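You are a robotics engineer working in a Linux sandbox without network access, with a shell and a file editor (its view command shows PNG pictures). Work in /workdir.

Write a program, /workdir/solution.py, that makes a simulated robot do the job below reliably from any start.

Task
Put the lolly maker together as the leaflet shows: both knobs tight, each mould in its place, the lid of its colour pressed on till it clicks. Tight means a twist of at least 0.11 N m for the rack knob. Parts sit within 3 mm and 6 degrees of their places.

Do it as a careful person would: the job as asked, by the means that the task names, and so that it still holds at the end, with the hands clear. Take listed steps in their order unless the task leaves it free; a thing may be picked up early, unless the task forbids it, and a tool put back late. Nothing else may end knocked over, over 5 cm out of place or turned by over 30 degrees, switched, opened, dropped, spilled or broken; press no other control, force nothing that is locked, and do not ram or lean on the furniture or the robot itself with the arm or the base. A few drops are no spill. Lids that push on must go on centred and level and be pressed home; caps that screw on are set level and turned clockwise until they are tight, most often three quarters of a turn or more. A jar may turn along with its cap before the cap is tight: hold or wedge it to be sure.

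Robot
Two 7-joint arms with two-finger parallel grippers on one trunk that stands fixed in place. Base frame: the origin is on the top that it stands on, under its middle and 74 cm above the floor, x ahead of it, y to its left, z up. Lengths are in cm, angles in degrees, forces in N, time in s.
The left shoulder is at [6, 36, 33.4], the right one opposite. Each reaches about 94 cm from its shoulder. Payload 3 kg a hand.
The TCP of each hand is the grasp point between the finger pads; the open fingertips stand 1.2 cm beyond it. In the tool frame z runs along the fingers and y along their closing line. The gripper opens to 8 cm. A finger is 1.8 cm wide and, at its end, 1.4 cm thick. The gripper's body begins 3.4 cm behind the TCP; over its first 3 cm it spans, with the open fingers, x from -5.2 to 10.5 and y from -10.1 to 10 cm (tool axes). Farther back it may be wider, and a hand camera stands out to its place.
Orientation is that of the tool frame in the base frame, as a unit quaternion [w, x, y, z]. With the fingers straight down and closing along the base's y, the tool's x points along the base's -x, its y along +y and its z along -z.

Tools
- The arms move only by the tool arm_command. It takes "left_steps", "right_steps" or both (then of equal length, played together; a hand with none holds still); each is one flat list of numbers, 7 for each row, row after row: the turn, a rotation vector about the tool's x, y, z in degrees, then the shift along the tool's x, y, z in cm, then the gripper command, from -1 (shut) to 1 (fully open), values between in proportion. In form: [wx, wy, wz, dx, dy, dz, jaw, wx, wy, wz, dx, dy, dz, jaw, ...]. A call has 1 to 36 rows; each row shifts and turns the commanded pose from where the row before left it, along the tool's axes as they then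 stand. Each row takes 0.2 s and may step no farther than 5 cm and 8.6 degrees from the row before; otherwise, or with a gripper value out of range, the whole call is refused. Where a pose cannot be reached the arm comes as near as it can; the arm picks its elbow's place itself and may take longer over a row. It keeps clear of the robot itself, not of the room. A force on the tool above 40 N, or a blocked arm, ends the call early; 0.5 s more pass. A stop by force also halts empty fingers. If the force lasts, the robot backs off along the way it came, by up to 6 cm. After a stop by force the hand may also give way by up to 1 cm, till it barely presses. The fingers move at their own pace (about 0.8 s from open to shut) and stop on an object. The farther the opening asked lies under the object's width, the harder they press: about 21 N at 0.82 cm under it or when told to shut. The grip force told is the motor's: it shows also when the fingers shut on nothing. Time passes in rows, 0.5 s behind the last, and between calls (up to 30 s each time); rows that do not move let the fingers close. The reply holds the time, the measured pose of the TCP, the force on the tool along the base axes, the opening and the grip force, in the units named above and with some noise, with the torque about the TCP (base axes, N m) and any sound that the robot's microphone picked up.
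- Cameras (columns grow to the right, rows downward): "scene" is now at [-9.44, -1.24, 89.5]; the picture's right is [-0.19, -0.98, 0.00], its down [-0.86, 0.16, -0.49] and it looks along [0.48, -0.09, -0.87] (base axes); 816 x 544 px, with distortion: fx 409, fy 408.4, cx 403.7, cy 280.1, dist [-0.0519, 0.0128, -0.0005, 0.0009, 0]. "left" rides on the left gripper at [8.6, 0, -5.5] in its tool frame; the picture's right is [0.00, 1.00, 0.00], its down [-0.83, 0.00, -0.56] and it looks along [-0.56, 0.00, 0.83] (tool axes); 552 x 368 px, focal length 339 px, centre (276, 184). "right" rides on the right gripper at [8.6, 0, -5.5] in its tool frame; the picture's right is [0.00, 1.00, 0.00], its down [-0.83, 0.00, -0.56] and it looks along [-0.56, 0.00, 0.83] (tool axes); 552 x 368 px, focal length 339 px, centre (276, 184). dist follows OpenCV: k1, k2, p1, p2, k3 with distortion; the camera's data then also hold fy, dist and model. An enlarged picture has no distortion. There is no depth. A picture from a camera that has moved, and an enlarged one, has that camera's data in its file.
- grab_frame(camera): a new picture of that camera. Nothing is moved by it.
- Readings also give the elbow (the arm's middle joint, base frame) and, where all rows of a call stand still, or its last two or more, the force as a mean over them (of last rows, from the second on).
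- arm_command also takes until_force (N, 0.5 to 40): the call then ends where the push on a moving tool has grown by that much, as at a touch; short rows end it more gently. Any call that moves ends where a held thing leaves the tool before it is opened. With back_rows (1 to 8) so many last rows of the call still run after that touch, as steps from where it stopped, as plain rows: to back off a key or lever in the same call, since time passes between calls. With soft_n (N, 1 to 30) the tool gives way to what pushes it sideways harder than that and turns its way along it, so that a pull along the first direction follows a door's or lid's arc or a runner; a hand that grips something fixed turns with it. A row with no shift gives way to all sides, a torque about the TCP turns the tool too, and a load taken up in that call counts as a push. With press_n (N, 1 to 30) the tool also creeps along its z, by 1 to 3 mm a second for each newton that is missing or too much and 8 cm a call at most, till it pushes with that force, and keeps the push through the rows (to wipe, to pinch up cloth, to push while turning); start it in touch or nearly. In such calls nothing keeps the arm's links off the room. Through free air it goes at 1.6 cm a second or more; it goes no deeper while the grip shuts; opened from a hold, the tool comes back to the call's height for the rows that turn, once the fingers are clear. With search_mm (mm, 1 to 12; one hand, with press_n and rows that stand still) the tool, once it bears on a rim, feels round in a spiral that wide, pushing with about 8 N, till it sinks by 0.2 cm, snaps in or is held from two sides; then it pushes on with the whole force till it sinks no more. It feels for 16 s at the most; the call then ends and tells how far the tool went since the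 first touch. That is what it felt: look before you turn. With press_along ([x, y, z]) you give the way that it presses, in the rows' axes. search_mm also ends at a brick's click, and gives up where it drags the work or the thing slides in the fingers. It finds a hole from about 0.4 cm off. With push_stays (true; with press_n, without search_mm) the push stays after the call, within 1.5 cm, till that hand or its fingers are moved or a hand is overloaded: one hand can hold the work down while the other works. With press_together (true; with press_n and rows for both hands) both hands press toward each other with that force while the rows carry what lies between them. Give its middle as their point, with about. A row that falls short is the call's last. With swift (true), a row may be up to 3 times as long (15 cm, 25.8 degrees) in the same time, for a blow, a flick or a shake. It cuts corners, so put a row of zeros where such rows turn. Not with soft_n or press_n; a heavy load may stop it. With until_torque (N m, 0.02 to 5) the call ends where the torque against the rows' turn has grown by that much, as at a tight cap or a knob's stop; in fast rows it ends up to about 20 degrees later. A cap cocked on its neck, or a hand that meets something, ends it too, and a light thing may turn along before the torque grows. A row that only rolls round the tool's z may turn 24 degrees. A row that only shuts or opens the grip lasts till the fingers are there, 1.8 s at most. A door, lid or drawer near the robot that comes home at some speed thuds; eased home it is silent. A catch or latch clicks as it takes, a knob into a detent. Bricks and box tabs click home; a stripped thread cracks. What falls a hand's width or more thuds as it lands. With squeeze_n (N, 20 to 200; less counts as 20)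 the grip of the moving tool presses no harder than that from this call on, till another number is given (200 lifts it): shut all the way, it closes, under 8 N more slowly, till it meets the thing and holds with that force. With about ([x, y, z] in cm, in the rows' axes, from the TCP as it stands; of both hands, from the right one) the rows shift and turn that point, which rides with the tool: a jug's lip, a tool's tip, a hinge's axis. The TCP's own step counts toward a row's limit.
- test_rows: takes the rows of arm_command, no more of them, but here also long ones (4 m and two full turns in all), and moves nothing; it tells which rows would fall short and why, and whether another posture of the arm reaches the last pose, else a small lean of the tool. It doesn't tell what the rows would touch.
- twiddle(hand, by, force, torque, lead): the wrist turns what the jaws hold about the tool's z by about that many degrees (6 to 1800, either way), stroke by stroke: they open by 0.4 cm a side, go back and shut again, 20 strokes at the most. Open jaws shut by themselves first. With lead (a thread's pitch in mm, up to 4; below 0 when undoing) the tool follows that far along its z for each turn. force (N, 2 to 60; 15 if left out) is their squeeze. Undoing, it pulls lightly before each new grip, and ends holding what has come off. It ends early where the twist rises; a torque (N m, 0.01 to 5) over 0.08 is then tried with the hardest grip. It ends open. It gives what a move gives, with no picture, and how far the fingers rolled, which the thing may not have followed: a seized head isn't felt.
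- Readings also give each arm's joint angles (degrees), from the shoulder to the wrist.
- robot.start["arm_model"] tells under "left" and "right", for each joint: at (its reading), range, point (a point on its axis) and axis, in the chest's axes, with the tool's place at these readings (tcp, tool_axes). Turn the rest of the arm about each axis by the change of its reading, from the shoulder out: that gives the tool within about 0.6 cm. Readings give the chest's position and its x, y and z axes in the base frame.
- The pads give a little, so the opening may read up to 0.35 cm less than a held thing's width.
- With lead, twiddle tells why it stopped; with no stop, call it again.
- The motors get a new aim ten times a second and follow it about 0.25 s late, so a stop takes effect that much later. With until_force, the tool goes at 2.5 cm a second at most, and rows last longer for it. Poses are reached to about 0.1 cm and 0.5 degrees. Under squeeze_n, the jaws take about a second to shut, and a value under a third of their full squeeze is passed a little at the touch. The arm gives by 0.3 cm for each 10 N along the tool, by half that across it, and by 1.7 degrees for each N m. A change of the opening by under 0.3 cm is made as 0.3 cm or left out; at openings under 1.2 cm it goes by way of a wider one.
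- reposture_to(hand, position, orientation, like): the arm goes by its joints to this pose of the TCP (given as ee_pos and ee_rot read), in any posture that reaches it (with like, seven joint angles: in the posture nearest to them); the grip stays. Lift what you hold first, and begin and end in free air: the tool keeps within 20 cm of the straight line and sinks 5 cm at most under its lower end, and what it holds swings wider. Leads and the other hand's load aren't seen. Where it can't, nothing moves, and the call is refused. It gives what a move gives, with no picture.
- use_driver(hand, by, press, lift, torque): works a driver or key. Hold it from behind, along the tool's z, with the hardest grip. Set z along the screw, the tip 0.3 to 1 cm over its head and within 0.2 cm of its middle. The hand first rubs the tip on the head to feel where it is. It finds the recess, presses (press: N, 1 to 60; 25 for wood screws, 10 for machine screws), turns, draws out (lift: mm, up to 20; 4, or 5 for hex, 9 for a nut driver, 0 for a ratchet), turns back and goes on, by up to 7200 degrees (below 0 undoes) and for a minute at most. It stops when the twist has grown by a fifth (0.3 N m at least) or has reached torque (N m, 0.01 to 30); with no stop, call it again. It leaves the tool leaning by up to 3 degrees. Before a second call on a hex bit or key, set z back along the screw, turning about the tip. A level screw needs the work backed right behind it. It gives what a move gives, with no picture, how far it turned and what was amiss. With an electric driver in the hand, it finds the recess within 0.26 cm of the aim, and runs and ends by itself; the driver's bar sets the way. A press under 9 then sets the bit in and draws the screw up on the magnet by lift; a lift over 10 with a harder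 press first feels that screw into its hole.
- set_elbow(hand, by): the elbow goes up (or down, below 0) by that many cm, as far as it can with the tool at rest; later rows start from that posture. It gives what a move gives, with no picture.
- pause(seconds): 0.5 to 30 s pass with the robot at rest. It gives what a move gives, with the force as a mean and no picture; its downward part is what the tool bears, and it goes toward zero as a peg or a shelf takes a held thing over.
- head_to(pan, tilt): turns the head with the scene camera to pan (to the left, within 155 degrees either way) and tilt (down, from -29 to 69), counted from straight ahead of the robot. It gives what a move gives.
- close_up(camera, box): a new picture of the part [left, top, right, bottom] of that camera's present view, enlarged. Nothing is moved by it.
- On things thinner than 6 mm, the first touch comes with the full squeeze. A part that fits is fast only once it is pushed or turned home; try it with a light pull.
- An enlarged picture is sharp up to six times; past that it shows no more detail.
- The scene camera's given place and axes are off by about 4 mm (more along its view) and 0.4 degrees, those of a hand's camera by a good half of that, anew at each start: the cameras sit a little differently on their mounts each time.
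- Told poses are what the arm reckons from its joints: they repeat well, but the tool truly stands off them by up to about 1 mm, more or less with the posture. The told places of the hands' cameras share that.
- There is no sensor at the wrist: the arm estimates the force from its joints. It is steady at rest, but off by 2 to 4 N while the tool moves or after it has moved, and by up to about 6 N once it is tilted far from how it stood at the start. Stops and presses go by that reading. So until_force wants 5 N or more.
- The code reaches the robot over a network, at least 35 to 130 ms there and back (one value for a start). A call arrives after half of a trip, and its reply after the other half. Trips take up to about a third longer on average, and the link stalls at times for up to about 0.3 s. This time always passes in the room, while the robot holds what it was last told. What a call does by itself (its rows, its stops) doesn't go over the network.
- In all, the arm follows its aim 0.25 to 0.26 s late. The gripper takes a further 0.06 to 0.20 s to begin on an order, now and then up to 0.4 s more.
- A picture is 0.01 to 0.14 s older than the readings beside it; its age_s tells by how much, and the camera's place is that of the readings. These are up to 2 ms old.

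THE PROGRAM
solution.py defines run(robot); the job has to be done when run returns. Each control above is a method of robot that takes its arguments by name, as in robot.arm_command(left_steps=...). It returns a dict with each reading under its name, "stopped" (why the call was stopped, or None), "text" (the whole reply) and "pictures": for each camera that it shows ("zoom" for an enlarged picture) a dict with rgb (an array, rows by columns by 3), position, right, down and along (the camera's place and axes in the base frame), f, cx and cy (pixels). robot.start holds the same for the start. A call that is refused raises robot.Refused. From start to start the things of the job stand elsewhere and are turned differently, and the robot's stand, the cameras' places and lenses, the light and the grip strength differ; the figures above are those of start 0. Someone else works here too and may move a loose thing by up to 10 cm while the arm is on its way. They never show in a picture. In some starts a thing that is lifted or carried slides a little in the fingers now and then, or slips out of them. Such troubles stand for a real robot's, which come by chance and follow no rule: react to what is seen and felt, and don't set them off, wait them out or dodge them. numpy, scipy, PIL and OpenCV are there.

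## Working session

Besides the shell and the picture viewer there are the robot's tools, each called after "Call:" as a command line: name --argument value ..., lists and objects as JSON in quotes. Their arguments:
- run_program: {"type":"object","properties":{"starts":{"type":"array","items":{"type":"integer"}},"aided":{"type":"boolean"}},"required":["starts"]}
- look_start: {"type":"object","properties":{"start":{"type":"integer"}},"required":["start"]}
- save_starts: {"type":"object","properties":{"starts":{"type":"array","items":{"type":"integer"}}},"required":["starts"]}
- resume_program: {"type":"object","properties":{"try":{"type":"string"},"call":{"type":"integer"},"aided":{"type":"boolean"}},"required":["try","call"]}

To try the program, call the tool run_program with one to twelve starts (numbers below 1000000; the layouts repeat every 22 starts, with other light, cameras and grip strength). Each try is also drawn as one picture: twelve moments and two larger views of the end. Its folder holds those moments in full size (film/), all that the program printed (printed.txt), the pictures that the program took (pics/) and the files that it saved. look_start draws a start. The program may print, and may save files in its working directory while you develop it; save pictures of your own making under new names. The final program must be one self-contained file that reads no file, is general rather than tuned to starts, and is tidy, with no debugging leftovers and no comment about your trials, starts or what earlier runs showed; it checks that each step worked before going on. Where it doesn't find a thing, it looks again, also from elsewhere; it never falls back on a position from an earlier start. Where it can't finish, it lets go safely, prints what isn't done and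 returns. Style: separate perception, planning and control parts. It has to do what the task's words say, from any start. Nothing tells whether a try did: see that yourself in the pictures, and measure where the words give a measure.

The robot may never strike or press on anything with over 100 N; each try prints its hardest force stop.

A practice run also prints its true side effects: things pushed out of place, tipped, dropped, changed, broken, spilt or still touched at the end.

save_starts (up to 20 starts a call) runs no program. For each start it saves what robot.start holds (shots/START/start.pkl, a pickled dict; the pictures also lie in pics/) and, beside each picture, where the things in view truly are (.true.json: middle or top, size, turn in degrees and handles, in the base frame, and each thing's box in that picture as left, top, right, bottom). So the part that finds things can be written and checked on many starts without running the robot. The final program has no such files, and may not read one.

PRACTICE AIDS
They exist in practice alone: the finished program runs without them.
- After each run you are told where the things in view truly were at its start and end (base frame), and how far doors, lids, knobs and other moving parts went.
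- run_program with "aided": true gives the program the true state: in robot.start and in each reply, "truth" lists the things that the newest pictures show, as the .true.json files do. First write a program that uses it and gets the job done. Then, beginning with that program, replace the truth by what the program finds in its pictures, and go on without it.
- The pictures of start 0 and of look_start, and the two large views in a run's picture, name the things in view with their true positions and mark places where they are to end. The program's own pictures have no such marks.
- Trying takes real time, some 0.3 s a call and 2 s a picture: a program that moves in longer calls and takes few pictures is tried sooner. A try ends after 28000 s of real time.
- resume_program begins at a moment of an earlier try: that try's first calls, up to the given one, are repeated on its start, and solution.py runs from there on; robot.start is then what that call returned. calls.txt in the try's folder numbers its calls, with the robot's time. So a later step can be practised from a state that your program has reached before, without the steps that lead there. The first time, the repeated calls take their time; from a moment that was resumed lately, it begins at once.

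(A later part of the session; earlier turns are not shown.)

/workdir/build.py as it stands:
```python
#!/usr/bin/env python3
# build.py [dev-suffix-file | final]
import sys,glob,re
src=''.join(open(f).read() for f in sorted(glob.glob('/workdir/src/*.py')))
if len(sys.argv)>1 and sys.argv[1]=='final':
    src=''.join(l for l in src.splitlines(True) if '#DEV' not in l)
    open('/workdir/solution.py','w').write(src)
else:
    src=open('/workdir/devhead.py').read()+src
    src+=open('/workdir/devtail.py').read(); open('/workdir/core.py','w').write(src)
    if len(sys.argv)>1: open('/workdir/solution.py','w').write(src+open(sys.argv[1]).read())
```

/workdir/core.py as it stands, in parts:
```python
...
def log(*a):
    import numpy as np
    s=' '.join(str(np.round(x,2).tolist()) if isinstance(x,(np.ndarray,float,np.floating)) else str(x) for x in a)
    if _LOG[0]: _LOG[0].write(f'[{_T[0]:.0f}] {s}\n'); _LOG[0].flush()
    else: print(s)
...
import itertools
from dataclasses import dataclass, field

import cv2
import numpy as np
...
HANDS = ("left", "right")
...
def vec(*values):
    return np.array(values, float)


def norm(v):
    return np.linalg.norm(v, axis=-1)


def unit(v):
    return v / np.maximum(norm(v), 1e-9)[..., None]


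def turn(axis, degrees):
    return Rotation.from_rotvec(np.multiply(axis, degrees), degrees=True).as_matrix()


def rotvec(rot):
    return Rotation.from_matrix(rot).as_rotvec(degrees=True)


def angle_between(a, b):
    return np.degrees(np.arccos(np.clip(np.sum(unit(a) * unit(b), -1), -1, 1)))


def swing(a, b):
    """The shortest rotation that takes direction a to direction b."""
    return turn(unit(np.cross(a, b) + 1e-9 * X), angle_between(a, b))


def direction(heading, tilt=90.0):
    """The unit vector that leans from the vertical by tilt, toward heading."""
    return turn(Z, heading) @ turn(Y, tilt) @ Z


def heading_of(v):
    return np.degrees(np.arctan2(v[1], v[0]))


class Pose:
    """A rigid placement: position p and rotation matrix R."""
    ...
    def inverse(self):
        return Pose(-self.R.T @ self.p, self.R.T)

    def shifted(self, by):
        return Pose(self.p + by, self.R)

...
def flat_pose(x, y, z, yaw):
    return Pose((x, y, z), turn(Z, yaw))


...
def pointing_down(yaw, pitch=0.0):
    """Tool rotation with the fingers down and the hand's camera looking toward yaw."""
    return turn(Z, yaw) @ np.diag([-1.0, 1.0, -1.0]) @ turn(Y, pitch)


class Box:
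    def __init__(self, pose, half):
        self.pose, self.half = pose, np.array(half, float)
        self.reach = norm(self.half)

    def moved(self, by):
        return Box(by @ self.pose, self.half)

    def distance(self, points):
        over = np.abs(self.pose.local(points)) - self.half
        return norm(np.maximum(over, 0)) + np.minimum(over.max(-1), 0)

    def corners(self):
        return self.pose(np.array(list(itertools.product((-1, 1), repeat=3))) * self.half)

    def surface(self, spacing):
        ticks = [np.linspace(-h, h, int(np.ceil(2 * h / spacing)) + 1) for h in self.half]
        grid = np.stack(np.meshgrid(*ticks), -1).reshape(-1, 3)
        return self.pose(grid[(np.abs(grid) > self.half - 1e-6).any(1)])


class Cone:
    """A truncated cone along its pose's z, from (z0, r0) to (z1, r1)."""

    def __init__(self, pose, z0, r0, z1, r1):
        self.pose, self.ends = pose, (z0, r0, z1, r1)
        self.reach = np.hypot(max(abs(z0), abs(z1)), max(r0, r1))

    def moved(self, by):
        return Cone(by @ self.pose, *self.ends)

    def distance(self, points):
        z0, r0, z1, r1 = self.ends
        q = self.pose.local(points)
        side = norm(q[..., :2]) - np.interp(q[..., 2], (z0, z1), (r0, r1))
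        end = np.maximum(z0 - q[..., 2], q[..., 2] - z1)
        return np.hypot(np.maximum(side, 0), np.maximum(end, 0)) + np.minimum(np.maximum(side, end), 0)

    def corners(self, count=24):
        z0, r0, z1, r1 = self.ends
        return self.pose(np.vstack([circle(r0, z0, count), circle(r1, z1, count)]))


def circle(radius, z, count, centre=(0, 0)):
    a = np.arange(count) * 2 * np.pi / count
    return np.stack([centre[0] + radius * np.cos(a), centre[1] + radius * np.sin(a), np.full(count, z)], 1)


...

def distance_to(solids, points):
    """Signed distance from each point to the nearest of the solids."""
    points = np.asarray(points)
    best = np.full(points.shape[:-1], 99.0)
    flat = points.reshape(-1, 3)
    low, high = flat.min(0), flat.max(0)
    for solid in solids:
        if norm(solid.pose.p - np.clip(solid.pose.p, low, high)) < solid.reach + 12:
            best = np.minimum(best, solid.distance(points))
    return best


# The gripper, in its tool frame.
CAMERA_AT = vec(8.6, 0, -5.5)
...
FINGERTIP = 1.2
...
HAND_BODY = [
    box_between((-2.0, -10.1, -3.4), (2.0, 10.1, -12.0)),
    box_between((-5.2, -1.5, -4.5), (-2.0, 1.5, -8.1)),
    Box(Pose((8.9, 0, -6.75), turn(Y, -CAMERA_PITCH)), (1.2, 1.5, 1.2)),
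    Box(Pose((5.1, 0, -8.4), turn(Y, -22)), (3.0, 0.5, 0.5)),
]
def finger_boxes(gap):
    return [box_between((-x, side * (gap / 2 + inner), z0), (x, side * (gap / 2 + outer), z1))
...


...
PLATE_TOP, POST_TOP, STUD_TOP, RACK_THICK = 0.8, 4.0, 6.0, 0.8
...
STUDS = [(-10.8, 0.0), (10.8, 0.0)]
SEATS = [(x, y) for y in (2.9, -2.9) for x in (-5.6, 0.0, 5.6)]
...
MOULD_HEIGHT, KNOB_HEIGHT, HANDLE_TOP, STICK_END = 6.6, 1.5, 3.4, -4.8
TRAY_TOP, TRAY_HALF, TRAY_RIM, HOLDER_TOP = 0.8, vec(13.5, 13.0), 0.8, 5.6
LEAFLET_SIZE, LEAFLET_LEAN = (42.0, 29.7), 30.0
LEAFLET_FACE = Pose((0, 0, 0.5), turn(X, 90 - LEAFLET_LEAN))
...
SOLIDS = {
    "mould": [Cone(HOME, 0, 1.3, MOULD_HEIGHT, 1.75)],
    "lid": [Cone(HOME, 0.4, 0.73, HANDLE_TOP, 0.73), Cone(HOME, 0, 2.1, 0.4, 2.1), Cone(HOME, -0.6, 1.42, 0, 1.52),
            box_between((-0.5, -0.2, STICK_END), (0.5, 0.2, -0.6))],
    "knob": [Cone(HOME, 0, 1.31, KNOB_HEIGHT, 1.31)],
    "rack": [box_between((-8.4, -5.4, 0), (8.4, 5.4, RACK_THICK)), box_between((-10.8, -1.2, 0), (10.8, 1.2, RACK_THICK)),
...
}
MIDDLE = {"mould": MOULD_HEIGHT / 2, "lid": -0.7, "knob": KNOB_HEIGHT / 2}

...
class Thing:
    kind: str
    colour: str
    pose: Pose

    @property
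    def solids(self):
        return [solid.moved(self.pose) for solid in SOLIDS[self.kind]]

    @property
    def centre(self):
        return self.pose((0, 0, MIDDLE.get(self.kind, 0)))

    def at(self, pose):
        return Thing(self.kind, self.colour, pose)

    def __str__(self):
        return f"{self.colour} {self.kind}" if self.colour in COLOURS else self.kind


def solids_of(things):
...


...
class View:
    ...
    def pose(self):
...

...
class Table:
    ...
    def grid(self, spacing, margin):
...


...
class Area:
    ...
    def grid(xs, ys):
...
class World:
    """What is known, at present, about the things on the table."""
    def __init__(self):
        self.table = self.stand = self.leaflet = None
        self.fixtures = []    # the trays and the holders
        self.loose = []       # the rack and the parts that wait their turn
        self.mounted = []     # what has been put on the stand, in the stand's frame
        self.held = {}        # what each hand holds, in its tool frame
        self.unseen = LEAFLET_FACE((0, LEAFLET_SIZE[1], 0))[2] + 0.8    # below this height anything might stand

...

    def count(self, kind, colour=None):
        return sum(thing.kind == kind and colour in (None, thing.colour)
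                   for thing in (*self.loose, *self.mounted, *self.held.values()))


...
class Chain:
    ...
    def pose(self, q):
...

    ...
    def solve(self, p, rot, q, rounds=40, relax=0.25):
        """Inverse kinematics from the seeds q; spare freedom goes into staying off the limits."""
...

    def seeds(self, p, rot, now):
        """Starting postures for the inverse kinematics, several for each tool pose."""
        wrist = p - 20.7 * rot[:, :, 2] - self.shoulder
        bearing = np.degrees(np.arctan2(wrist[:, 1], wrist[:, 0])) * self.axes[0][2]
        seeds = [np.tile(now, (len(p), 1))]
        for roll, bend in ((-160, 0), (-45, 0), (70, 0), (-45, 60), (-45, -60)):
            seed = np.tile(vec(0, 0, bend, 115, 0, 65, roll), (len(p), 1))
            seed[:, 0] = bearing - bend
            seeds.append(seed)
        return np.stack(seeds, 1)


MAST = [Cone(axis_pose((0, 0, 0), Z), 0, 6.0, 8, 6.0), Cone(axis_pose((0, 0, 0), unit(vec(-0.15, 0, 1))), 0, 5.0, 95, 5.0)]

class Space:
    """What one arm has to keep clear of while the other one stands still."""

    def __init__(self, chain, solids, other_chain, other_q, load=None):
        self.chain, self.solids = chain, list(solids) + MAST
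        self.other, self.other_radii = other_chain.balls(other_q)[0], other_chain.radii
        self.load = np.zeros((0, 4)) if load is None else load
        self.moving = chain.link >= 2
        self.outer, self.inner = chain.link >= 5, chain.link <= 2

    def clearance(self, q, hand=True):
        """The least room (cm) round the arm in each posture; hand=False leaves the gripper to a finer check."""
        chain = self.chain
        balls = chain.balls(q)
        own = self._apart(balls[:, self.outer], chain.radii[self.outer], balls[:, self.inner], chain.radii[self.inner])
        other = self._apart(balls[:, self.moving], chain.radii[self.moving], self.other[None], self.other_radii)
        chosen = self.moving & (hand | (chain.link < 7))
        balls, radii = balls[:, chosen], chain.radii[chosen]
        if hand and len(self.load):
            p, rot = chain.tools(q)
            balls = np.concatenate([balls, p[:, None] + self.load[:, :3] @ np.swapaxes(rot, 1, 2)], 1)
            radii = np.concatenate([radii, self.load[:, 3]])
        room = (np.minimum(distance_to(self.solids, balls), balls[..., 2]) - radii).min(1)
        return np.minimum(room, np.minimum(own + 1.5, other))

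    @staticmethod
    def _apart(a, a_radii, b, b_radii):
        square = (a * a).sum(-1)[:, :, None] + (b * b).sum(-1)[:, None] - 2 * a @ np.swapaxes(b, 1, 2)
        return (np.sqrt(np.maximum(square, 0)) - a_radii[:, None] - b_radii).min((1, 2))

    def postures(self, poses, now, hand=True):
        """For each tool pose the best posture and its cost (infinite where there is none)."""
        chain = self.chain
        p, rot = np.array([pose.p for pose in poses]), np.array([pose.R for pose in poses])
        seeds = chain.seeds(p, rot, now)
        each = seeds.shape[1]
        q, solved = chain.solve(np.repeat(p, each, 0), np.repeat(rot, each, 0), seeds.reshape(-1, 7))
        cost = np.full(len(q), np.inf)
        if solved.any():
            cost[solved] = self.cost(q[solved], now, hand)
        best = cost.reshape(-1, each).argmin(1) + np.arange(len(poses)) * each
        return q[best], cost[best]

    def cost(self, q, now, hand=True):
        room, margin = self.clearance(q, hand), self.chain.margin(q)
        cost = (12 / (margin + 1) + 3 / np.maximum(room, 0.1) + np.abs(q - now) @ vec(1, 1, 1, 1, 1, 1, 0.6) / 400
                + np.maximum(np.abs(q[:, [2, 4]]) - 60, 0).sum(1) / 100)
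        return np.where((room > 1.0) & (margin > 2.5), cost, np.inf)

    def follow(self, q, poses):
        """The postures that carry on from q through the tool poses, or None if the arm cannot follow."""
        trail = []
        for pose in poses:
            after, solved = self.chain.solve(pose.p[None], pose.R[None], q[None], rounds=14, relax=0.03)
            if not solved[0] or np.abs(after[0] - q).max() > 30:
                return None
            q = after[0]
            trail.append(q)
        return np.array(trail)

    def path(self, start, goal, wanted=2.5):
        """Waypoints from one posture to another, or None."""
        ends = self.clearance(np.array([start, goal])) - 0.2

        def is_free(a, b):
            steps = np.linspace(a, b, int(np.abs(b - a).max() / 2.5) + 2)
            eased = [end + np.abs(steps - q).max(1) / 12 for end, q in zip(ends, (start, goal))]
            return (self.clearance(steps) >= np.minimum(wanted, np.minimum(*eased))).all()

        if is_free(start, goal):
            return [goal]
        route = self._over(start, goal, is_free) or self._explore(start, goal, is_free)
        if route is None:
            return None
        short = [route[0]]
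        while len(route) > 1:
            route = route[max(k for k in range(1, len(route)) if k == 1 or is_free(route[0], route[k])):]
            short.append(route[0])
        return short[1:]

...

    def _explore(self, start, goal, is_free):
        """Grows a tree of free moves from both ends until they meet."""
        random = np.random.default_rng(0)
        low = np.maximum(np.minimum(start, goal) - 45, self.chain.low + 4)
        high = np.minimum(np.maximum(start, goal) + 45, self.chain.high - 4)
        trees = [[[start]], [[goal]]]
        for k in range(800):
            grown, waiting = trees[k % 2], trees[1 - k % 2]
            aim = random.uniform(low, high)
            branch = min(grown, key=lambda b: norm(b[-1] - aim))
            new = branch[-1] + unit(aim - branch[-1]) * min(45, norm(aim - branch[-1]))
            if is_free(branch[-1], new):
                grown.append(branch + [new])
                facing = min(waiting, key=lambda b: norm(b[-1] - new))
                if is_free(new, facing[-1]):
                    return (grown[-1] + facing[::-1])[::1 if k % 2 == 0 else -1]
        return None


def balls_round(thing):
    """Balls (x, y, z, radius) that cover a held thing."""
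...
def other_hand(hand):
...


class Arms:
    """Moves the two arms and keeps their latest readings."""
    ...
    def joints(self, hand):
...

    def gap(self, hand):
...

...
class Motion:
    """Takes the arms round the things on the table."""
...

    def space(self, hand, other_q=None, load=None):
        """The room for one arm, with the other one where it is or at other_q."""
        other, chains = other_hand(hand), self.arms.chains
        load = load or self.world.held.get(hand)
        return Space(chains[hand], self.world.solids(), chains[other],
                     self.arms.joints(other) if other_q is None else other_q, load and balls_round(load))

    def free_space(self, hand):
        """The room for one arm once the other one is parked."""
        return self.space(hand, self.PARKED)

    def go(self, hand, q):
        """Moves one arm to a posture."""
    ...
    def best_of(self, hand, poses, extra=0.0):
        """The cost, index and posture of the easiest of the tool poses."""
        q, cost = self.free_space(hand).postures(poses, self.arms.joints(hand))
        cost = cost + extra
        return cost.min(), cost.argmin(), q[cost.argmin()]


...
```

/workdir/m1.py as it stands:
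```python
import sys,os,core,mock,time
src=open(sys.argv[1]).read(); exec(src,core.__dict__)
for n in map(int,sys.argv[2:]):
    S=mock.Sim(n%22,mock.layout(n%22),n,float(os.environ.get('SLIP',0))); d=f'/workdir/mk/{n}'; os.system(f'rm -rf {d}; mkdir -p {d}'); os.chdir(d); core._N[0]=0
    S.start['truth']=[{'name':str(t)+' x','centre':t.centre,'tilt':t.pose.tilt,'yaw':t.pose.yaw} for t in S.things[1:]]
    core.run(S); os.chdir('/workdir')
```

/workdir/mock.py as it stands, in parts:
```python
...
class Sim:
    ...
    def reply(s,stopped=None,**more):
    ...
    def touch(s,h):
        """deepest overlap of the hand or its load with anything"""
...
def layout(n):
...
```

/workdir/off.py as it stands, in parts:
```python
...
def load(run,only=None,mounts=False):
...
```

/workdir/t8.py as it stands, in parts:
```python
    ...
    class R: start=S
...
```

View /workdir/v/a.png

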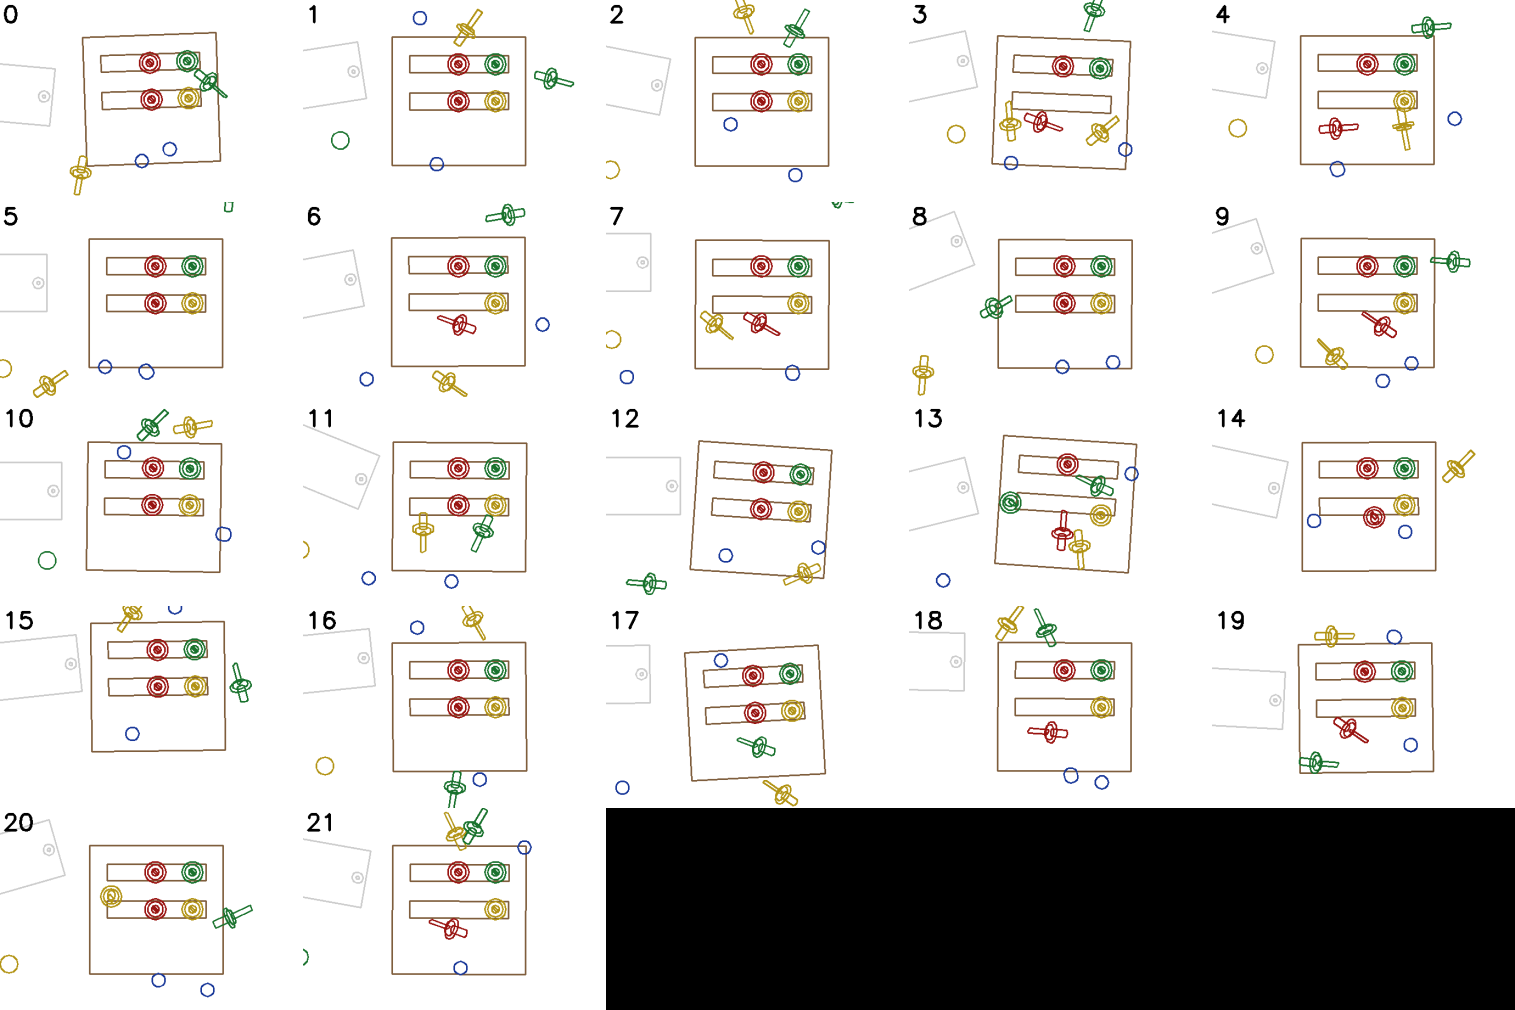

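```bash
cd /workdir
python - <<'E'
p='src/00_base.py'; s=open(p).read()
a=s.index('def distance_to('); b=s.index('# The gripper, in its tool frame.')
s=s[:a]+'''def distance_to(solids, points, limit=12.0):
    """Signed distance from each point to the nearest of the solids, up to the limit."""
    flat = np.reshape(points, (-1, 3))
    best, low, high = np.full(len(flat), limit), flat.min(0), flat.max(0)
    x, y, z = flat.T.copy()
    for solid in solids:
        start, end = solid.bounds[0] - limit, solid.bounds[1] + limit
        if (start < high).all() and (end > low).all():
            near = np.flatnonzero((z < end[2]) & (x > start[0]) & (x < end[0]) & (y > start[1]) & (y < end[1]))
            best[near] = np.minimum(best[near], solid.distance(flat[near]))
    return best.reshape(np.shape(points)[:-1])


'''+s[b:]
s=s.replace('''class Box:
    def __init__''','''class Solid:
    @cached_property
    def bounds(self):
        corners = self.corners()
        return corners.min(0), corners.max(0)


class Box(Solid):
    def __init__''').replace("class Cone:","class Cone(Solid):")
s=s.replace("from dataclasses import dataclass, field\n","from dataclasses import dataclass, field\nfrom functools import cached_property\n")
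s=s.replace('''        return self.pose(np.vstack([circle(r0, z0, count), circle(r1, z1, count)]))
''','''        return self.pose(np.vstack([circle(r0, z0, count), circle(r1, z1, count)]))

    def surface(self, spacing):
        z0, r0, z1, r1 = self.ends
        rings = np.linspace((r0, z0), (r1, z1), int((z1 - z0) / spacing) + 2)
        return self.pose(np.vstack([circle(r, z, int(7 * r / spacing) + 4) for r, z in rings]))
''')
s=s.replace("np.full(len(flat), limit)","np.full(len(flat), float(limit))")
s+='''

def hand_boxes(tool, gap):
    return [box.moved(tool) for box in HAND_BODY + finger_boxes(gap)]
'''
open(p,'w').write(s)

p='src/05_things.py'; s=open(p).read()
s=s.replace('''    pose: Pose

    @property
    def solids''','''    pose: Pose
    views: tuple = ()    # the views in which it was found
    fast: bool = False    # screwed tight, or clicked on

    @property
    def solids''').replace("return Thing(self.kind, self.colour, pose)","return replace(self, pose=pose)")
s=s.replace("MIDDLE = {","SKIN = {kind: np.vstack([solid.surface(0.6) for solid in SOLIDS[kind]]) for kind in (\"mould\", \"lid\", \"knob\", \"rack\")}\nMIDDLE = {")
s=s.replace("LEAFLET_SIZE, ","CLUTTER_TOP = HOLDER_TOP + HANDLE_TOP + 0.8\nLEAFLET_SIZE, ",1)
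open(p,'w').write(s)
p='src/00_base.py'; s=open(p).read(); s=s.replace("import dataclass, field","import dataclass, field, replace"); open(p,'w').write(s)

p='src/15_world.py'; s=open(p).read()
a=s.index('        self.unseen ='); b=s.index('    def count(')
s=s[:a]+'''        self.ceiling = LEAFLET_FACE((0, LEAFLET_SIZE[1], 0))[2] + 0.8    # the arms travel above this height

    def on_stand(self, thing):
        return thing.at(self.stand.pose @ thing.pose)

    @property
    def standing(self):
        """Everything but the loose and the held things."""
        return [thing for thing in (self.leaflet, self.stand) if thing] + self.fixtures + [*map(self.on_stand, self.mounted)]

    def others(self, thing=None):
        return [other for other in self.standing + self.loose if other is not thing]

'''+s[b:]
open(p,'w').write(s)

p='src/20_kin.py'; s=open(p).read()
a=s.index('class Space:'); b=s.index('    @staticmethod\n    def _apart')
s=s[:a]+'''class Space:
    """What one arm has to keep clear of while the other one stands still."""

    def __init__(self, chain, solids, ceiling, other_chain, other_q, load=None):
        self.chain, self.solids, self.ceiling = chain, list(solids) + MAST, ceiling
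        self.other, self.other_arm = other_chain.balls(other_q)[0], other_chain.link < 7
        self.other_radii = other_chain.radii + 3.0 * (other_chain.link < 5)
        self.load = np.zeros((0, 4)) if load is None else balls_round(load)

    def clearance(self, q, travelling=True):
        """The least room (cm) round the arm in each posture; at work, the gripper is left to a finer check."""
        chain, link = self.chain, self.chain.link
        balls, radii, arm, hand = chain.balls(q), chain.radii, (link >= 2) & (link < 7), link == 7
        shunned = self.other_arm | travelling
        robot = np.min([self._apart(balls[:, link >= 5], radii[link >= 5], balls[:, link <= 2], radii[link <= 2]) + 1.5,
                        self._apart(balls[:, arm], radii[arm], self.other[None], self.other_radii),
                        self._apart(balls[:, hand], radii[hand], self.other[None, shunned], self.other_radii[shunned])], 0)
        balls, radii = balls[:, arm | (hand & travelling)], radii[arm | (hand & travelling)]
        if travelling:
            p, rot = chain.tools(q)
            balls = np.concatenate([balls, p[:, None] + self.load[:, :3] @ np.swapaxes(rot, 1, 2)], 1)
            radii = np.concatenate([radii, self.load[:, 3]])
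        room = np.minimum(distance_to(self.solids, balls, 14), balls[..., 2] - self.ceiling * travelling) - radii
        return np.minimum(room.min(1), robot)

'''+s[b:]
s=s.replace("def postures(self, poses, now, hand=True):","def postures(self, poses, now, travelling=True):").replace("self.cost(q[solved], now, hand)","self.cost(q[solved], now, travelling)")
s=s.replace('''    def cost(self, q, now, hand=True):
        room, margin = self.clearance(q, hand), self.chain.margin(q)''','''    def cost(self, q, now, travelling=True):
        room, margin = self.clearance(q, travelling), self.chain.margin(q)''')
s=s.replace("+ np.maximum(np.abs(q[:, [2, 4]]) - 60, 0).sum(1) / 100)","+ np.maximum(np.abs(q[:, [2, 4]]) - 60, 0).sum(1) / 100 + np.maximum(q[:, 0] - 45, 0) / 25)")
a=s.index('    def follow('); b=s.index('    def path(')
s=s[:a]+s[b:]
s=s.replace('''    def seeds(self''','''    def shifted(self, q, by):
        """The postures that carry on from q when the tool is shifted, and whether they do."""
        p, rot = self.tools(q)
        after, solved = self.solve(p + by, rot, np.atleast_2d(q), rounds=16, relax=0.03)
        return after, solved & (np.abs(after - q).max(1) < 45)

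    def seeds(self''')
a=s.index('        if is_free(start, goal):\n            return [goal]'); b=s.index('    def _explore(')
s=s[:a]+'''        if len(self.load):
            route = self._straight(start, goal, is_free)
            if route:
                return route[1:]
        route = [start, goal] if is_free(start, goal) else self._straight(start, goal, is_free)
        route = route or self._explore(start, goal, is_free)
        if route is None:
            return None
        short = [route[0]]
        while len(route) > 1:
            route = route[max(k for k in range(1, len(route)) if k == 1 or is_free(route[0], route[k])):]
            short.append(route[0])
        return short[1:]

    def _straight(self, start, goal, is_free):
        """Tries to take the tool along the straight line, then along ever higher arches."""
        ends = self.chain.tools(np.array([start, goal]))[0]
        count = int(norm(ends[1] - ends[0]) / 20 + np.abs(goal - start)[:6].max() / 70) + 1
        for rise in (0, 2, 5, 9, 14, 22):
            postures, places = np.linspace(start, goal, count + 1), np.linspace(*ends, count + 1)
            vias, _ = self.chain.shifted(postures, places + rise * Z - self.chain.tools(postures)[0])
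            for route in ([start, *vias[1:-1], goal], [start, *vias, goal]):
                if all(is_free(a, b) for a, b in itertools.pairwise(route)):
                    return route
        return None

'''+s[b:]
open(p,'w').write(s)

p='src/32_motion.py'; s=open(p).read()
a=s.index('    def space('); b=s.index('    def go(')
s=s[:a]+'''    def space(self, hand, other_q=None, load=None):
        """The room for one arm, with the other one where it is or at other_q."""
        other, chains, world = other_hand(hand), self.arms.chains, self.world
        other_q = self.arms.joints(other) if other_q is None else other_q
        things = world.others()
        if other in world.held:
            things.append(world.held[other].at(chains[other].pose(other_q) @ world.held[other].pose))
        return Space(chains[hand], solids_of(things), world.ceiling, chains[other], other_q, load or world.held.get(hand))

'''+s[b:]
s=s.replace("self.free_space(hand).postures","self.space(hand, self.PARKED).postures")
open(p,'w').write(s)
E
cat > src/25_grips.py <<'E'


# ======================================================================
# Planning: grips and ways to them
# ======================================================================

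@dataclass(eq=False)
class Grip:
    """A way to hold a thing."""
    tool: Pose      # in the thing's frame
    width: float
    gap: float      # the opening on the way there
    cost: float
    final: bool     # whether the thing can go to its place like this, or has to change hands first
    lean: float = 0.0


def grips_across(site, width, leans, spares, cost=0.0, final=False, back=0.0):
    """Grips that close across a thing's axis at the height site(lean), from all round."""
    return [Grip(Pose((0, 0, site(lean)), pointing_down(roll, lean)) @ Pose((0, 0, -back)), width, width + spare,
                 cost + (abs(lean) / 14 if final else abs(abs(lean) - 115) / 60) + (spares[0] - spare), final, lean)
            for lean in sorted({*leans, *(-lean for lean in leans)}) for roll in range(0, 360, 15) for spare in spares]


def tips_at(height):
    """The site at which the lowest corner of a leaning finger comes down to the height."""
    return lambda lean: height + FINGERTIP * np.cos(np.radians(lean)) + 0.9 * abs(np.sin(np.radians(lean)))


def grips_on_disc():
    """Grips that pinch a lid's disc by its faces, for a lid that lies in a narrow place."""
    return [Grip(Pose(direction(roll) * 2.15 - 0.1 * Z, turn(Z, roll) @ turn(Y, -90) @ turn(Z, side) @ turn(X, skew)),
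                 1.0, 2.8, 5.0 + abs(skew) / 20, False)
            for roll in range(0, 360, 15) for side in (-90, 90) for skew in (0, -12, 12, -24, 24)]


SIDEWAYS = (85, 100, 115, 130, 145, 160, 180)
GRIPS = {
    "rack": [Grip(Pose((x, y, 0.9), pointing_down(yaw, lean)), 2.68, 4.2, abs(lean) / 7 + (yaw * y < 0), True, lean)
             for x in (-2.8, 2.8) for y in (-2.9, 2.9) for yaw in (-90, 90) for lean in (0, -10, 10, -20, 20)],
    "knob": grips_across(tips_at(0.22), 2.62, (0, 8, 16, 26, 36, 48), (2.2, 1.2), final=True, back=0.05),
    "mould": [*grips_across(tips_at(4.25), 3.35, (0, 10, 20, 32), (2.0, 1.1), final=True),
              *grips_across(lambda lean: 1.7, 2.8, SIDEWAYS, (2.2, 1.2), back=0.1),
              *grips_across(lambda lean: 1.4, 2.8, SIDEWAYS, (2.2, 1.2), 1.0, back=0.4)],
    "lid": [*grips_across(tips_at(0.95), 1.45, (0, 10, 20, 32), (2.2, 1.2), final=True),
            *grips_across(lambda lean: -3.2, 0.5, SIDEWAYS, (2.4, 1.4)),
            *grips_across(lambda lean: -4.2, 0.5, SIDEWAYS, (2.4, 1.4), 1.0, back=0.3),
            *grips_across(lambda lean: -2.3, 0.5, SIDEWAYS[:4], (2.4, 1.4), 1.0, back=0.6),
            *grips_across(lambda lean: -0.15, 4.2, SIDEWAYS[:3], (1.6, 1.0), 4.0),
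            *grips_on_disc()],
}
FINGER_POINTS = np.vstack([box.surface(0.7) for box in finger_boxes(1e-3)])
BODY_POINTS = np.vstack([box.surface(1.3) for box in HAND_BODY])
HAND_POINTS = np.vstack([FINGER_POINTS, BODY_POINTS[BODY_POINTS[:, 2] > -9]])
HAND_SIDES = np.outer(np.sign(HAND_POINTS[:, 1]) * (np.arange(len(HAND_POINTS)) < len(FINGER_POINTS)), Y)


def squeeze_cost(tools, gaps, way, solids, trays):
    """What it costs that the open hand passes near things on its way to each pose; infinite if it would touch."""
    points = np.array([tool(HAND_POINTS + gap / 2 * HAND_SIDES) for tool, gap in zip(tools, gaps)])
    room = np.where(np.minimum(distance_to(trays, points, 0.5), points[..., 2]).min(1) > 0.08, 1.0, 0.0)
    for back in (0, 0.7, 1.5, 2.5, 4, 6):
        alive = np.flatnonzero(room > 0.15)
        if len(alive):
            room[alive] = np.minimum(room[alive], distance_to(solids, points[alive] + back * way, 1.0).min(1))
    return np.where(room > 0.15, 1.2 / np.maximum(room, 0.1) - 1.2, np.inf)


@dataclass
class Reach:
    """How one hand gets to a pose: it travels to the posture q and goes straight on from there."""
    hand: str
    index: int
    tool: Pose
    gap: float
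    q: np.ndarray
    cost: float


def cheapest(choices):
    return min((choice for choice in choices if choice), key=lambda choice: choice.cost, default=None)


class Planner:
    """Chooses grips, and poses for putting things down and for passing them from hand to hand."""

    def __init__(self, motion):
        self.motion, self.world, self.arms = motion, motion.world, motion.arms

    def reach(self, hand, tools, gaps, costs, things, way=Z, load=None, other_q=None, extra=None):
        """The cheapest way for a hand to any of the tool poses, or None.

        The hand comes against the direction way, with the load if there is one. The other arm is
        parked, or stands at other_q; extra(index) gives any further cost of a pose.
        """
        solids = solids_of(thing for thing in things if thing.kind != "tray")
        trays = solids_of(thing for thing in things if thing.kind == "tray")
        if other_q is not None:
            other = other_hand(hand)
            solids += hand_boxes(self.arms.chains[other].pose(other_q), self.arms.gap(other))
        space = self.motion.space(hand, Motion.PARKED if other_q is None else other_q, load)
        costs = np.array(costs, float)
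        for batch in np.array_split(np.arange(len(tools)), len(tools) // 200 + 1) if len(tools) else ():
            costs[batch] += squeeze_cost([tools[k] for k in batch], np.take(gaps, batch), way, solids, trays)
        order, best = [k for k in np.argsort(costs, kind="stable") if np.isfinite(costs[k])], None
        while order and not (best and best.cost < costs[order[0]] + 2.5):
            batch, order = order[:40], order[40:]
            q, effort = space.postures([tools[k] for k in batch], self.arms.joints(hand), travelling=False)
            hover, clear = self._hover(space, q, way)
            total = np.where(clear, costs[batch] + effort + 8 / (space.chain.margin(hover) + 1), np.inf)
            for k in np.argsort(total):
                if total[k] >= (best.cost if best else np.inf):
                    break
                cost = total[k] + (extra(batch[k]) if extra else 0.0)
                if np.isfinite(cost):
                    best = cheapest([best, Reach(hand, batch[k], tools[batch[k]], gaps[batch[k]], hover[k], cost)])
        return best

    @staticmethod
    def _hover(space, q, way):
        """Backs each posture away until the arm has room to travel."""
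        q, follows = space.chain.shifted(q, 7 * way)
        for _ in range(4):
            lack = np.maximum(2.0 - space.clearance(q), 0)
            if lack.max() > 0.3:
                q, solved = space.chain.shifted(q, np.minimum(lack, 6)[:, None] * way)
                follows &= solved
        return q, follows & (space.clearance(q) > 1.2) & (space.chain.margin(q) > 2.5)

    def pick(self, thing, seat, hands=HANDS, shunned=()):
        """The best grip on a loose thing that is to go to the seat, and the way to it; or None."""
        grips = [grip for grip in GRIPS[thing.kind] if (thing.pose.R @ grip.tool.axis)[2] < -0.62]
        tools = [thing.pose @ grip.tool for grip in grips]
        costs = [grip.cost + (not grip.final) * (4 + angle_between(tool.axis, -Z) / 15 + 4 * abs(tool.R[2, 1]))
                 + 3 * sum(norm(rotvec(tool.R.T @ old.R)) < 25 and norm(tool.p - old.p) < 1.5 for old in shunned)
                 for grip, tool in zip(grips, tools)]
        things = self.world.others(thing) + [thing] * (thing.kind != "rack")
        placings = {}

        def placing_cost(hand, grip):
            if not grip.final or not grip.lean:
                return 2.0
            key = hand, grip.lean, thing.kind == "rack" and grip
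            if key not in placings:
                placings[key] = self.place(hand, thing.at(grip.tool.inverse()), seat, grip.width, without=thing)
            return placings[key].cost if placings[key] else np.inf

        best = cheapest(self.reach(hand, tools, [grip.gap for grip in grips], costs, things,
                                   extra=lambda k, hand=hand: placing_cost(hand, grips[k])) for hand in hands)
        return best and (grips[best.index], best)

    def place(self, hand, held, seat, width, without=None):
        """The way to bring a held thing to its seat on the stand, turned as suits the hand; or None."""
        rolls = (0, 180) if held.kind == "rack" else range(0, 360, 10)
        spares = (1.5,) if held.kind == "rack" else (1.4, 0.8)
        choices = [(self.world.stand.pose @ seat @ flat_pose(0, 0, 0, roll) @ held.pose.inverse(), width + spare,
                    spares[0] - spare) for roll in rolls for spare in spares]
        return self.reach(hand, *zip(*choices), self.world.others(without), load=held)

    def set_down(self, hand, held, width):
        """The way to put a held thing on a free part of the table, with the fingers pointing down; or None."""
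        world = self.world
        spots = world.table.grid(4, 7)
        size = norm(SKIN[held.kind]).max()
        spots = spots[distance_to(solids_of(world.others()), spots + 0.4 * Z, 20) > size + 2.5]
        spots = spots[np.argsort(norm(spots - world.stand.pose.p))[:12]]
        lean = rotvec(swing(Z, -held.pose.axis))[1] if held.pose.tilt > 125 else 0.0
        choices = []
        for (k, spot), yaw in itertools.product(enumerate(spots), range(0, 360, 45)):
            rot = pointing_down(yaw, -lean)
            lowest = min((held.pose(SKIN[held.kind]) @ rot[2]).min(), (FINGER_POINTS @ rot[2]).min() - 0.15)
            choices.append((Pose(spot - lowest * Z, rot), width + 1.5, 0.2 * k))
        return self.reach(hand, *zip(*choices), world.others(), load=held) if choices else None

    def take_over(self, giver, giver_q):
        """The grip with which the other hand takes what the giver holds, and the way to it; or None."""
        held = self.world.held[giver]
        thing = held.at(self.arms.chains[giver].pose(giver_q) @ held.pose)
        grips = [grip for grip in GRIPS[thing.kind] if grip.final and not grip.lean]
        best = self.reach(other_hand(giver), [thing.pose @ grip.tool for grip in grips], [grip.gap for grip in grips],
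                          [grip.cost for grip in grips], self.world.others() + [thing], thing.pose.axis, other_q=giver_q)
        return best and (grips[best.index], best)

    def meeting(self, giver):
        """The posture in which the giver offers its thing to the other hand, or None."""
        world, chains, held = self.world, self.arms.chains, self.world.held[giver]
        across = unit(chains[other_hand(giver)].shoulder - chains[giver].shoulder)
        middle = (chains["left"].shoulder + chains["right"].shoulder) / 2 * (1, 1, 0)
        tools, costs = [], []
        for ahead, aside, height, yaw, pitch in itertools.product((38, 46), (-5, 5), (7, 11, 16), range(0, 360, 30),
                                                                  (0, -20, 20, -40, 40, -60, 60, -80, 80)):
            rot = pointing_down(yaw, pitch)
            axis, place = rot @ held.pose.axis, middle + vec(ahead, aside, world.ceiling + height)
            if axis[2] > -0.1 and axis @ across > 0.6 * norm(axis[:2]):
                tools.append(Pose(place - rot @ held.centre, rot))
                costs.append(height / 5 + (abs(pitch) / 60) ** 2 + (angle_between(axis, Z) / 60) ** 2 - axis @ across
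                             + max(12 - world.table.room(place), 0) / 4)
        if not tools:
            return None
        order = np.argsort(costs)[:160]
        q, effort = self.motion.space(giver, Motion.PARKED).postures([tools[k] for k in order], self.arms.joints(giver))
        total, offers = np.take(costs, order) + effort, []
        for k in np.argsort(total)[:25]:
            found = np.isfinite(total[k]) and len(offers) < 4 and self.take_over(giver, q[k])
            if found:
                offers.append((total[k] + found[1].cost, k))
        return q[min(offers)[1]] if offers else None

    def at_stand(self, hand, at, yaws, gap, other_q=None, ignored=()):
        """The way for an empty hand, fingers down, to a point of the stand."""
        stand = self.world.stand.pose
        things = [thing for thing in self.world.others() if thing.kind not in ignored]
        return self.reach(hand, [stand @ Pose(at, pointing_down(yaw)) for yaw in yaws], [gap] * len(yaws),
                          [0.0] * len(yaws), things, other_q=other_q)
E
./build.py; cat > t9.py <<'E'
from off import *
import core,mock,sys
core.log=lambda *a:None
TB=Table(load('runs/021_start0',[0])[1][0])
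PL=mock.Sim.plan
for n in map(int,sys.argv[1:]):
    T=mock.layout(n); S=mock.Sim(n,T); A=Arms(S); W=World(); W.table=TB; W.leaflet,W.stand=T[:2]; W.fixtures=T[2:5]; W.loose=T[5:]; W.ceiling=CLUTTER_TOP
    M=Motion(A,W); P=Planner(M); out=[]; t0=time.time()
    for h in HANDS: A.reply[h+'_joint angles']=M.PARKED
    steps=[('rack','blue',flat_pose(0,0,POST_TOP,0))]+[('knob','blue',flat_pose(*s,5.35,0)) for s in STUDS]+[(k,c,flat_pose(*s,z,0)) for k,z in(('mould',.8),('lid',7.4)) for c,s in zip(PL,SEATS)]
    for k,c,seat in steps:
        opts=[(P.pick(t,seat),t) for t in W.loose if t.kind==k and t.colour==c]; ok=[o for o in opts if o[0]]
        if not ok: t=opts[0][1]; out.append(f'NONE:{k}T{t.pose.tilt:.0f}@{t.centre.round()}')
        else:
            (g,r),t=min(ok,key=lambda o:o[0][1].cost); W.loose.remove(t); h=r.hand; held=t.at(g.tool.inverse()); txt=f'{k[0]}{h[0].upper()}{r.cost:.0f}'+(f'/{g.lean:.0f}' if g.lean else '')+('' if g.final else f'w{g.width}')
            if not g.final:
                W.held[h]=held; A.reply[h+'_finger_gap']=g.width; q=P.meeting(h)
                if q is None: txt+=' NOMEET'; W.held.clear(); out.append(txt); W.mounted.append(t.at(seat)); continue
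                g,r=P.take_over(h,q); txt+=f'>z{r.tool.p[2]:.0f}c{r.cost:.0f}'; W.held.clear(); h=r.hand; held=t.at(g.tool.inverse())
            pl=P.place(h,held,seat,g.width); out.append(txt+(f':{pl.cost:.0f}' if pl else ' NOPLACE')); W.loose.append(t)
        W.loose.remove(t); W.mounted.append(t.at(seat))
    print(n,f'{time.time()-t0:.0f}s',*out,flush=True)
E
(python t9.py 0 4 13 > o1.txt 2>&1 &  python t9.py 3 8 14 > o2.txt 2>&1; wait); cat o1.txt o2.txt
```

```text
0 39s rL4:1 kL3:1 kL4/8:1 mL4:5 mL3:5 mL4:5 mL4:5 NONE:mouldT86@[ 29. -43.   1.] mL3:5 lL4:2 lL4:2 lL4:1 lL9/115w0.5>z18c3:2 lL4:1 lL8/115w0.5>z18c3:1
4 33s rL4:1 kL4/-8:2 kL6/-36:1 mL3:5 mR3:5 mL3:5 NONE:mouldT86@[ 19. -42.   2.] mL3:5 mL3:5 lL4:2 lL4:2 lL4:2 lL8/115w0.5>z18c3:2 lL10/-115w0.5>z18c3:1 lL9/85w0.5>z18c3:1
13 35s rL4:1 kL3/8:1 kR3/-8:1 mL4:5 mL3:5 mL3:5 mL10/85w2.8>z18c3:5 mL4:5 mL3:5 lL4:1 lL4:1 lL4/10:1 NONE:lidT115@[73. 30.  3.] NONE:lidT69@[75. 19.  2.] lL8/115w0.5>z18c4:1
3 40s rL4:1 kL3:1 kL5/16:1 mL4:5 mL3:5 mL4:5 mL4:5 mL9/-20:5 mL3:5 lL4:2 lL16/-115w0.5>z18c3:1 lL4:2 lL8/115w0.5>z18c3:1 lL11/115w0.5>z18c3:1 lL19w1.0 NOMEET
8 44s rL4:1 kL4/8:1 kL5/-16:2 mL3:5 mL3:5 mL3:5 mL4:5 mL5:5 mL3:5 lL4:2 lL4:2 lL4:2 lL10/-130w0.5>z21c3:1 lL4:2 lR8/-115w0.5>z18c3:2
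14 28s rL4:1 kL4/8:2 kL5/8:1 mL4:5 mL3:5 NONE:mouldT86@[ 20. -39.   2.] NONE:mouldT86@[ 42. -30.   2.] mL8/85w2.8>z18c4:5 mL3:5 lL4:2 lL4:2 lL4:2 lL7/-115w0.5>z18c3:1 lL4:1 lL11/-85w0.5>z18c3:1
```

```bash
cd /workdir && cat > t10.py <<'E'
from off import *
import core,mock,sys
TB=Table(load('runs/021_start0',[0])[1][0])
def setup(n):
    T=mock.layout(n); S=mock.Sim(n,T); A=Arms(S); W=World(); W.table=TB; W.leaflet,W.stand=T[:2]; W.fixtures=T[2:5]; W.loose=T[6:]; W.ceiling=CLUTTER_TOP
    M=Motion(A,W); P=Planner(M)
    for h in HANDS: A.reply[h+'_joint angles']=M.PARKED
    return T,A,W,M,P
def why(n,xy,alone=False):
    T,A,W,M,P=setup(n); t=min(W.loose,key=lambda t:norm(t.centre[:2]-xy))
    if alone: W.loose=[t]
    G=[g for g in GRIPS[t.kind] if (t.pose.R@g.tool.axis)[2]<-.62]; tools=[t.pose@g.tool for g in G]; th=W.others()
    c=squeeze_cost(tools,[g.gap for g in G],Z,solids_of(x for x in th if x.kind!='tray'),solids_of(x for x in th if x.kind=='tray')); ok=np.flatnonzero(np.isfinite(c))
    print(n,t,t.centre,'tilt',round(t.pose.tilt),'head',round(heading_of(t.pose.axis)),'low',t.pose(SKIN[t.kind])[:,2].min().round(2),len(G),'free',len(ok),sorted({(G[k].lean,G[k].width) for k in ok}))
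    for h in HANDS if len(ok) else ():
        sp=M.space(h,M.PARKED); q,e=sp.postures([tools[k] for k in ok],M.PARKED,False); hv,cl=P._hover(sp,q,Z); k=np.argmin(np.where(cl,e,np.inf)+0*e) if np.isfinite(e).any() else 0
        print('  ',h,'ik',np.isfinite(e).sum(),'hover',(cl&np.isfinite(e)).sum(),e[k].round(1),q[k].round(),'margin',sp.chain.margin(q[k]).round(),'room',sp.clearance(q[k],False))
if __name__=='__main__':
    for a in ((0,(29,-43)),(4,(19,-42)),(14,(42,-30)),(14,(20,-39)),(0,(47,-14)),(0,(28,-25)),(13,(73,30),1),(13,(75,19),1),(3,(66,12),1)): why(*a)
    T,A,W,M,P=setup(0); print(A.chains['right'].low,A.chains['right'].high)
E
python t10.py
```

```text
0 red mould [ 29.1 -42.7   1.5] tilt 86 head -50 low -0.02 184 free 0 []
4 green mould [ 19.3 -42.2   1.5] tilt 86 head -175 low -0.02 184 free 4 [(-85, 2.8), (85, 2.8)]
   left ik 0 hover 0 inf [-83. -98.  94.  31.  87.  85. 118.] margin 1.0 room [-3.19]
   right ik 4 hover 0 4.0 [ -66.   20.   16.  167. -141.    3.  -94.] margin 7.0 room [4.6]
14 green mould [ 42.  -29.8   1.5] tilt 86 head -35 low -0.03 184 free 0 []
14 green mould [ 19.5 -38.8   1.5] tilt 86 head -175 low -0.02 184 free 4 [(-85, 2.8), (85, 2.8)]
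   left ik 0 hover 0 inf [-70. -97.  95.  52.  89.  85. 118.] margin 2.0 room [-7.92]
   right ik 2 hover 0 inf [162. -43.  84. 172. 111.  38. 118.] margin 2.0 room [3.84]
0 yellow mould [ 47.3 -14.2   3.3] tilt 0 head 0 low 0.0 336 free 332 [(-32, 3.35), (-20, 3.35), (-10, 3.35), (0, 3.35), (10, 3.35), (20, 3.35), (32, 3.35)]
   left ik 328 hover 328 inf [-71. -74. 117.  95.  38.  55.  86.] margin 25.0 room [-5.28]
   right ik 332 hover 328 1.0 [ 27.  31.   1. 118.  -2.  63.  -1.] margin 56.0 room [6.87]
0 red mould [ 28.1 -24.9   4.1] tilt 0 head 0 low 0.8 336 free 330 [(-32, 3.35), (-20, 3.35), (-10, 3.35), (0, 3.35), (10, 3.35), (20, 3.35), (32, 3.35)]
   left ik 286 hover 270 inf [-48. -69. 120. 107.  42.  34.  59.] margin 30.0 room [-8.25]
   right ik 168 hover 94 inf [162.  27. 162. 172. 162.  10. 118.] margin 2.0 room [2.22]
13 green lid [72.7 29.9  3.1] tilt 115 head 20 low 0.72 600 free 0 []
13 red lid [74.7 18.8  2.5] tilt 69 head -50 low 0.59 362 free 20 [(-85, 4.2), (-32, 1.45), (-20, 1.45), (32, 1.45)]
   left ik 2 hover 2 inf [ 35.  89. 162.  31. 141. 149. 118.] margin 1.0 room [0.92]
   right ik 0 hover 0 inf [  21.   95. -162.   31. -139.  102. -208.] margin 1.0 room [7.2]
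3 yellow lid [66.4 12.   3.1] tilt 115 head -40 low 0.72 600 free 34 [(-115, 0.5), (-115, 4.2), (-100, 0.5), (-100, 4.2), (-85, 4.2), (0.0, 1.0), (85, 4.2), (100, 0.5), (100, 4.2), (115, 0.5), (115, 4.2)]
   left ik 34 hover 34 1.1 [ 20.  51.   2.  84.  -2.  60. -16.] margin 48.0 room [7.2]
   right ik 20 hover 20 inf [32. 82. 11. 31.  2. 79. 72.] margin 1.0 room [5.64]
[-164.  -99. -164.    6. -164.  -33. -209.] [164.  99. 164. 174. 164. 179. 119.]/workdir/t10.py:16: RuntimeWarning: invalid value encountered in multiply
  sp=M.space(h,M.PARKED); q,e=sp.postures([tools[k] for k in ok],M.PARKED,False); hv,cl=P._hover(sp,q,Z); k=np.argmin(np.where(cl,e,np.inf)+0*e) if np.isfinite(e).any() else 0
```

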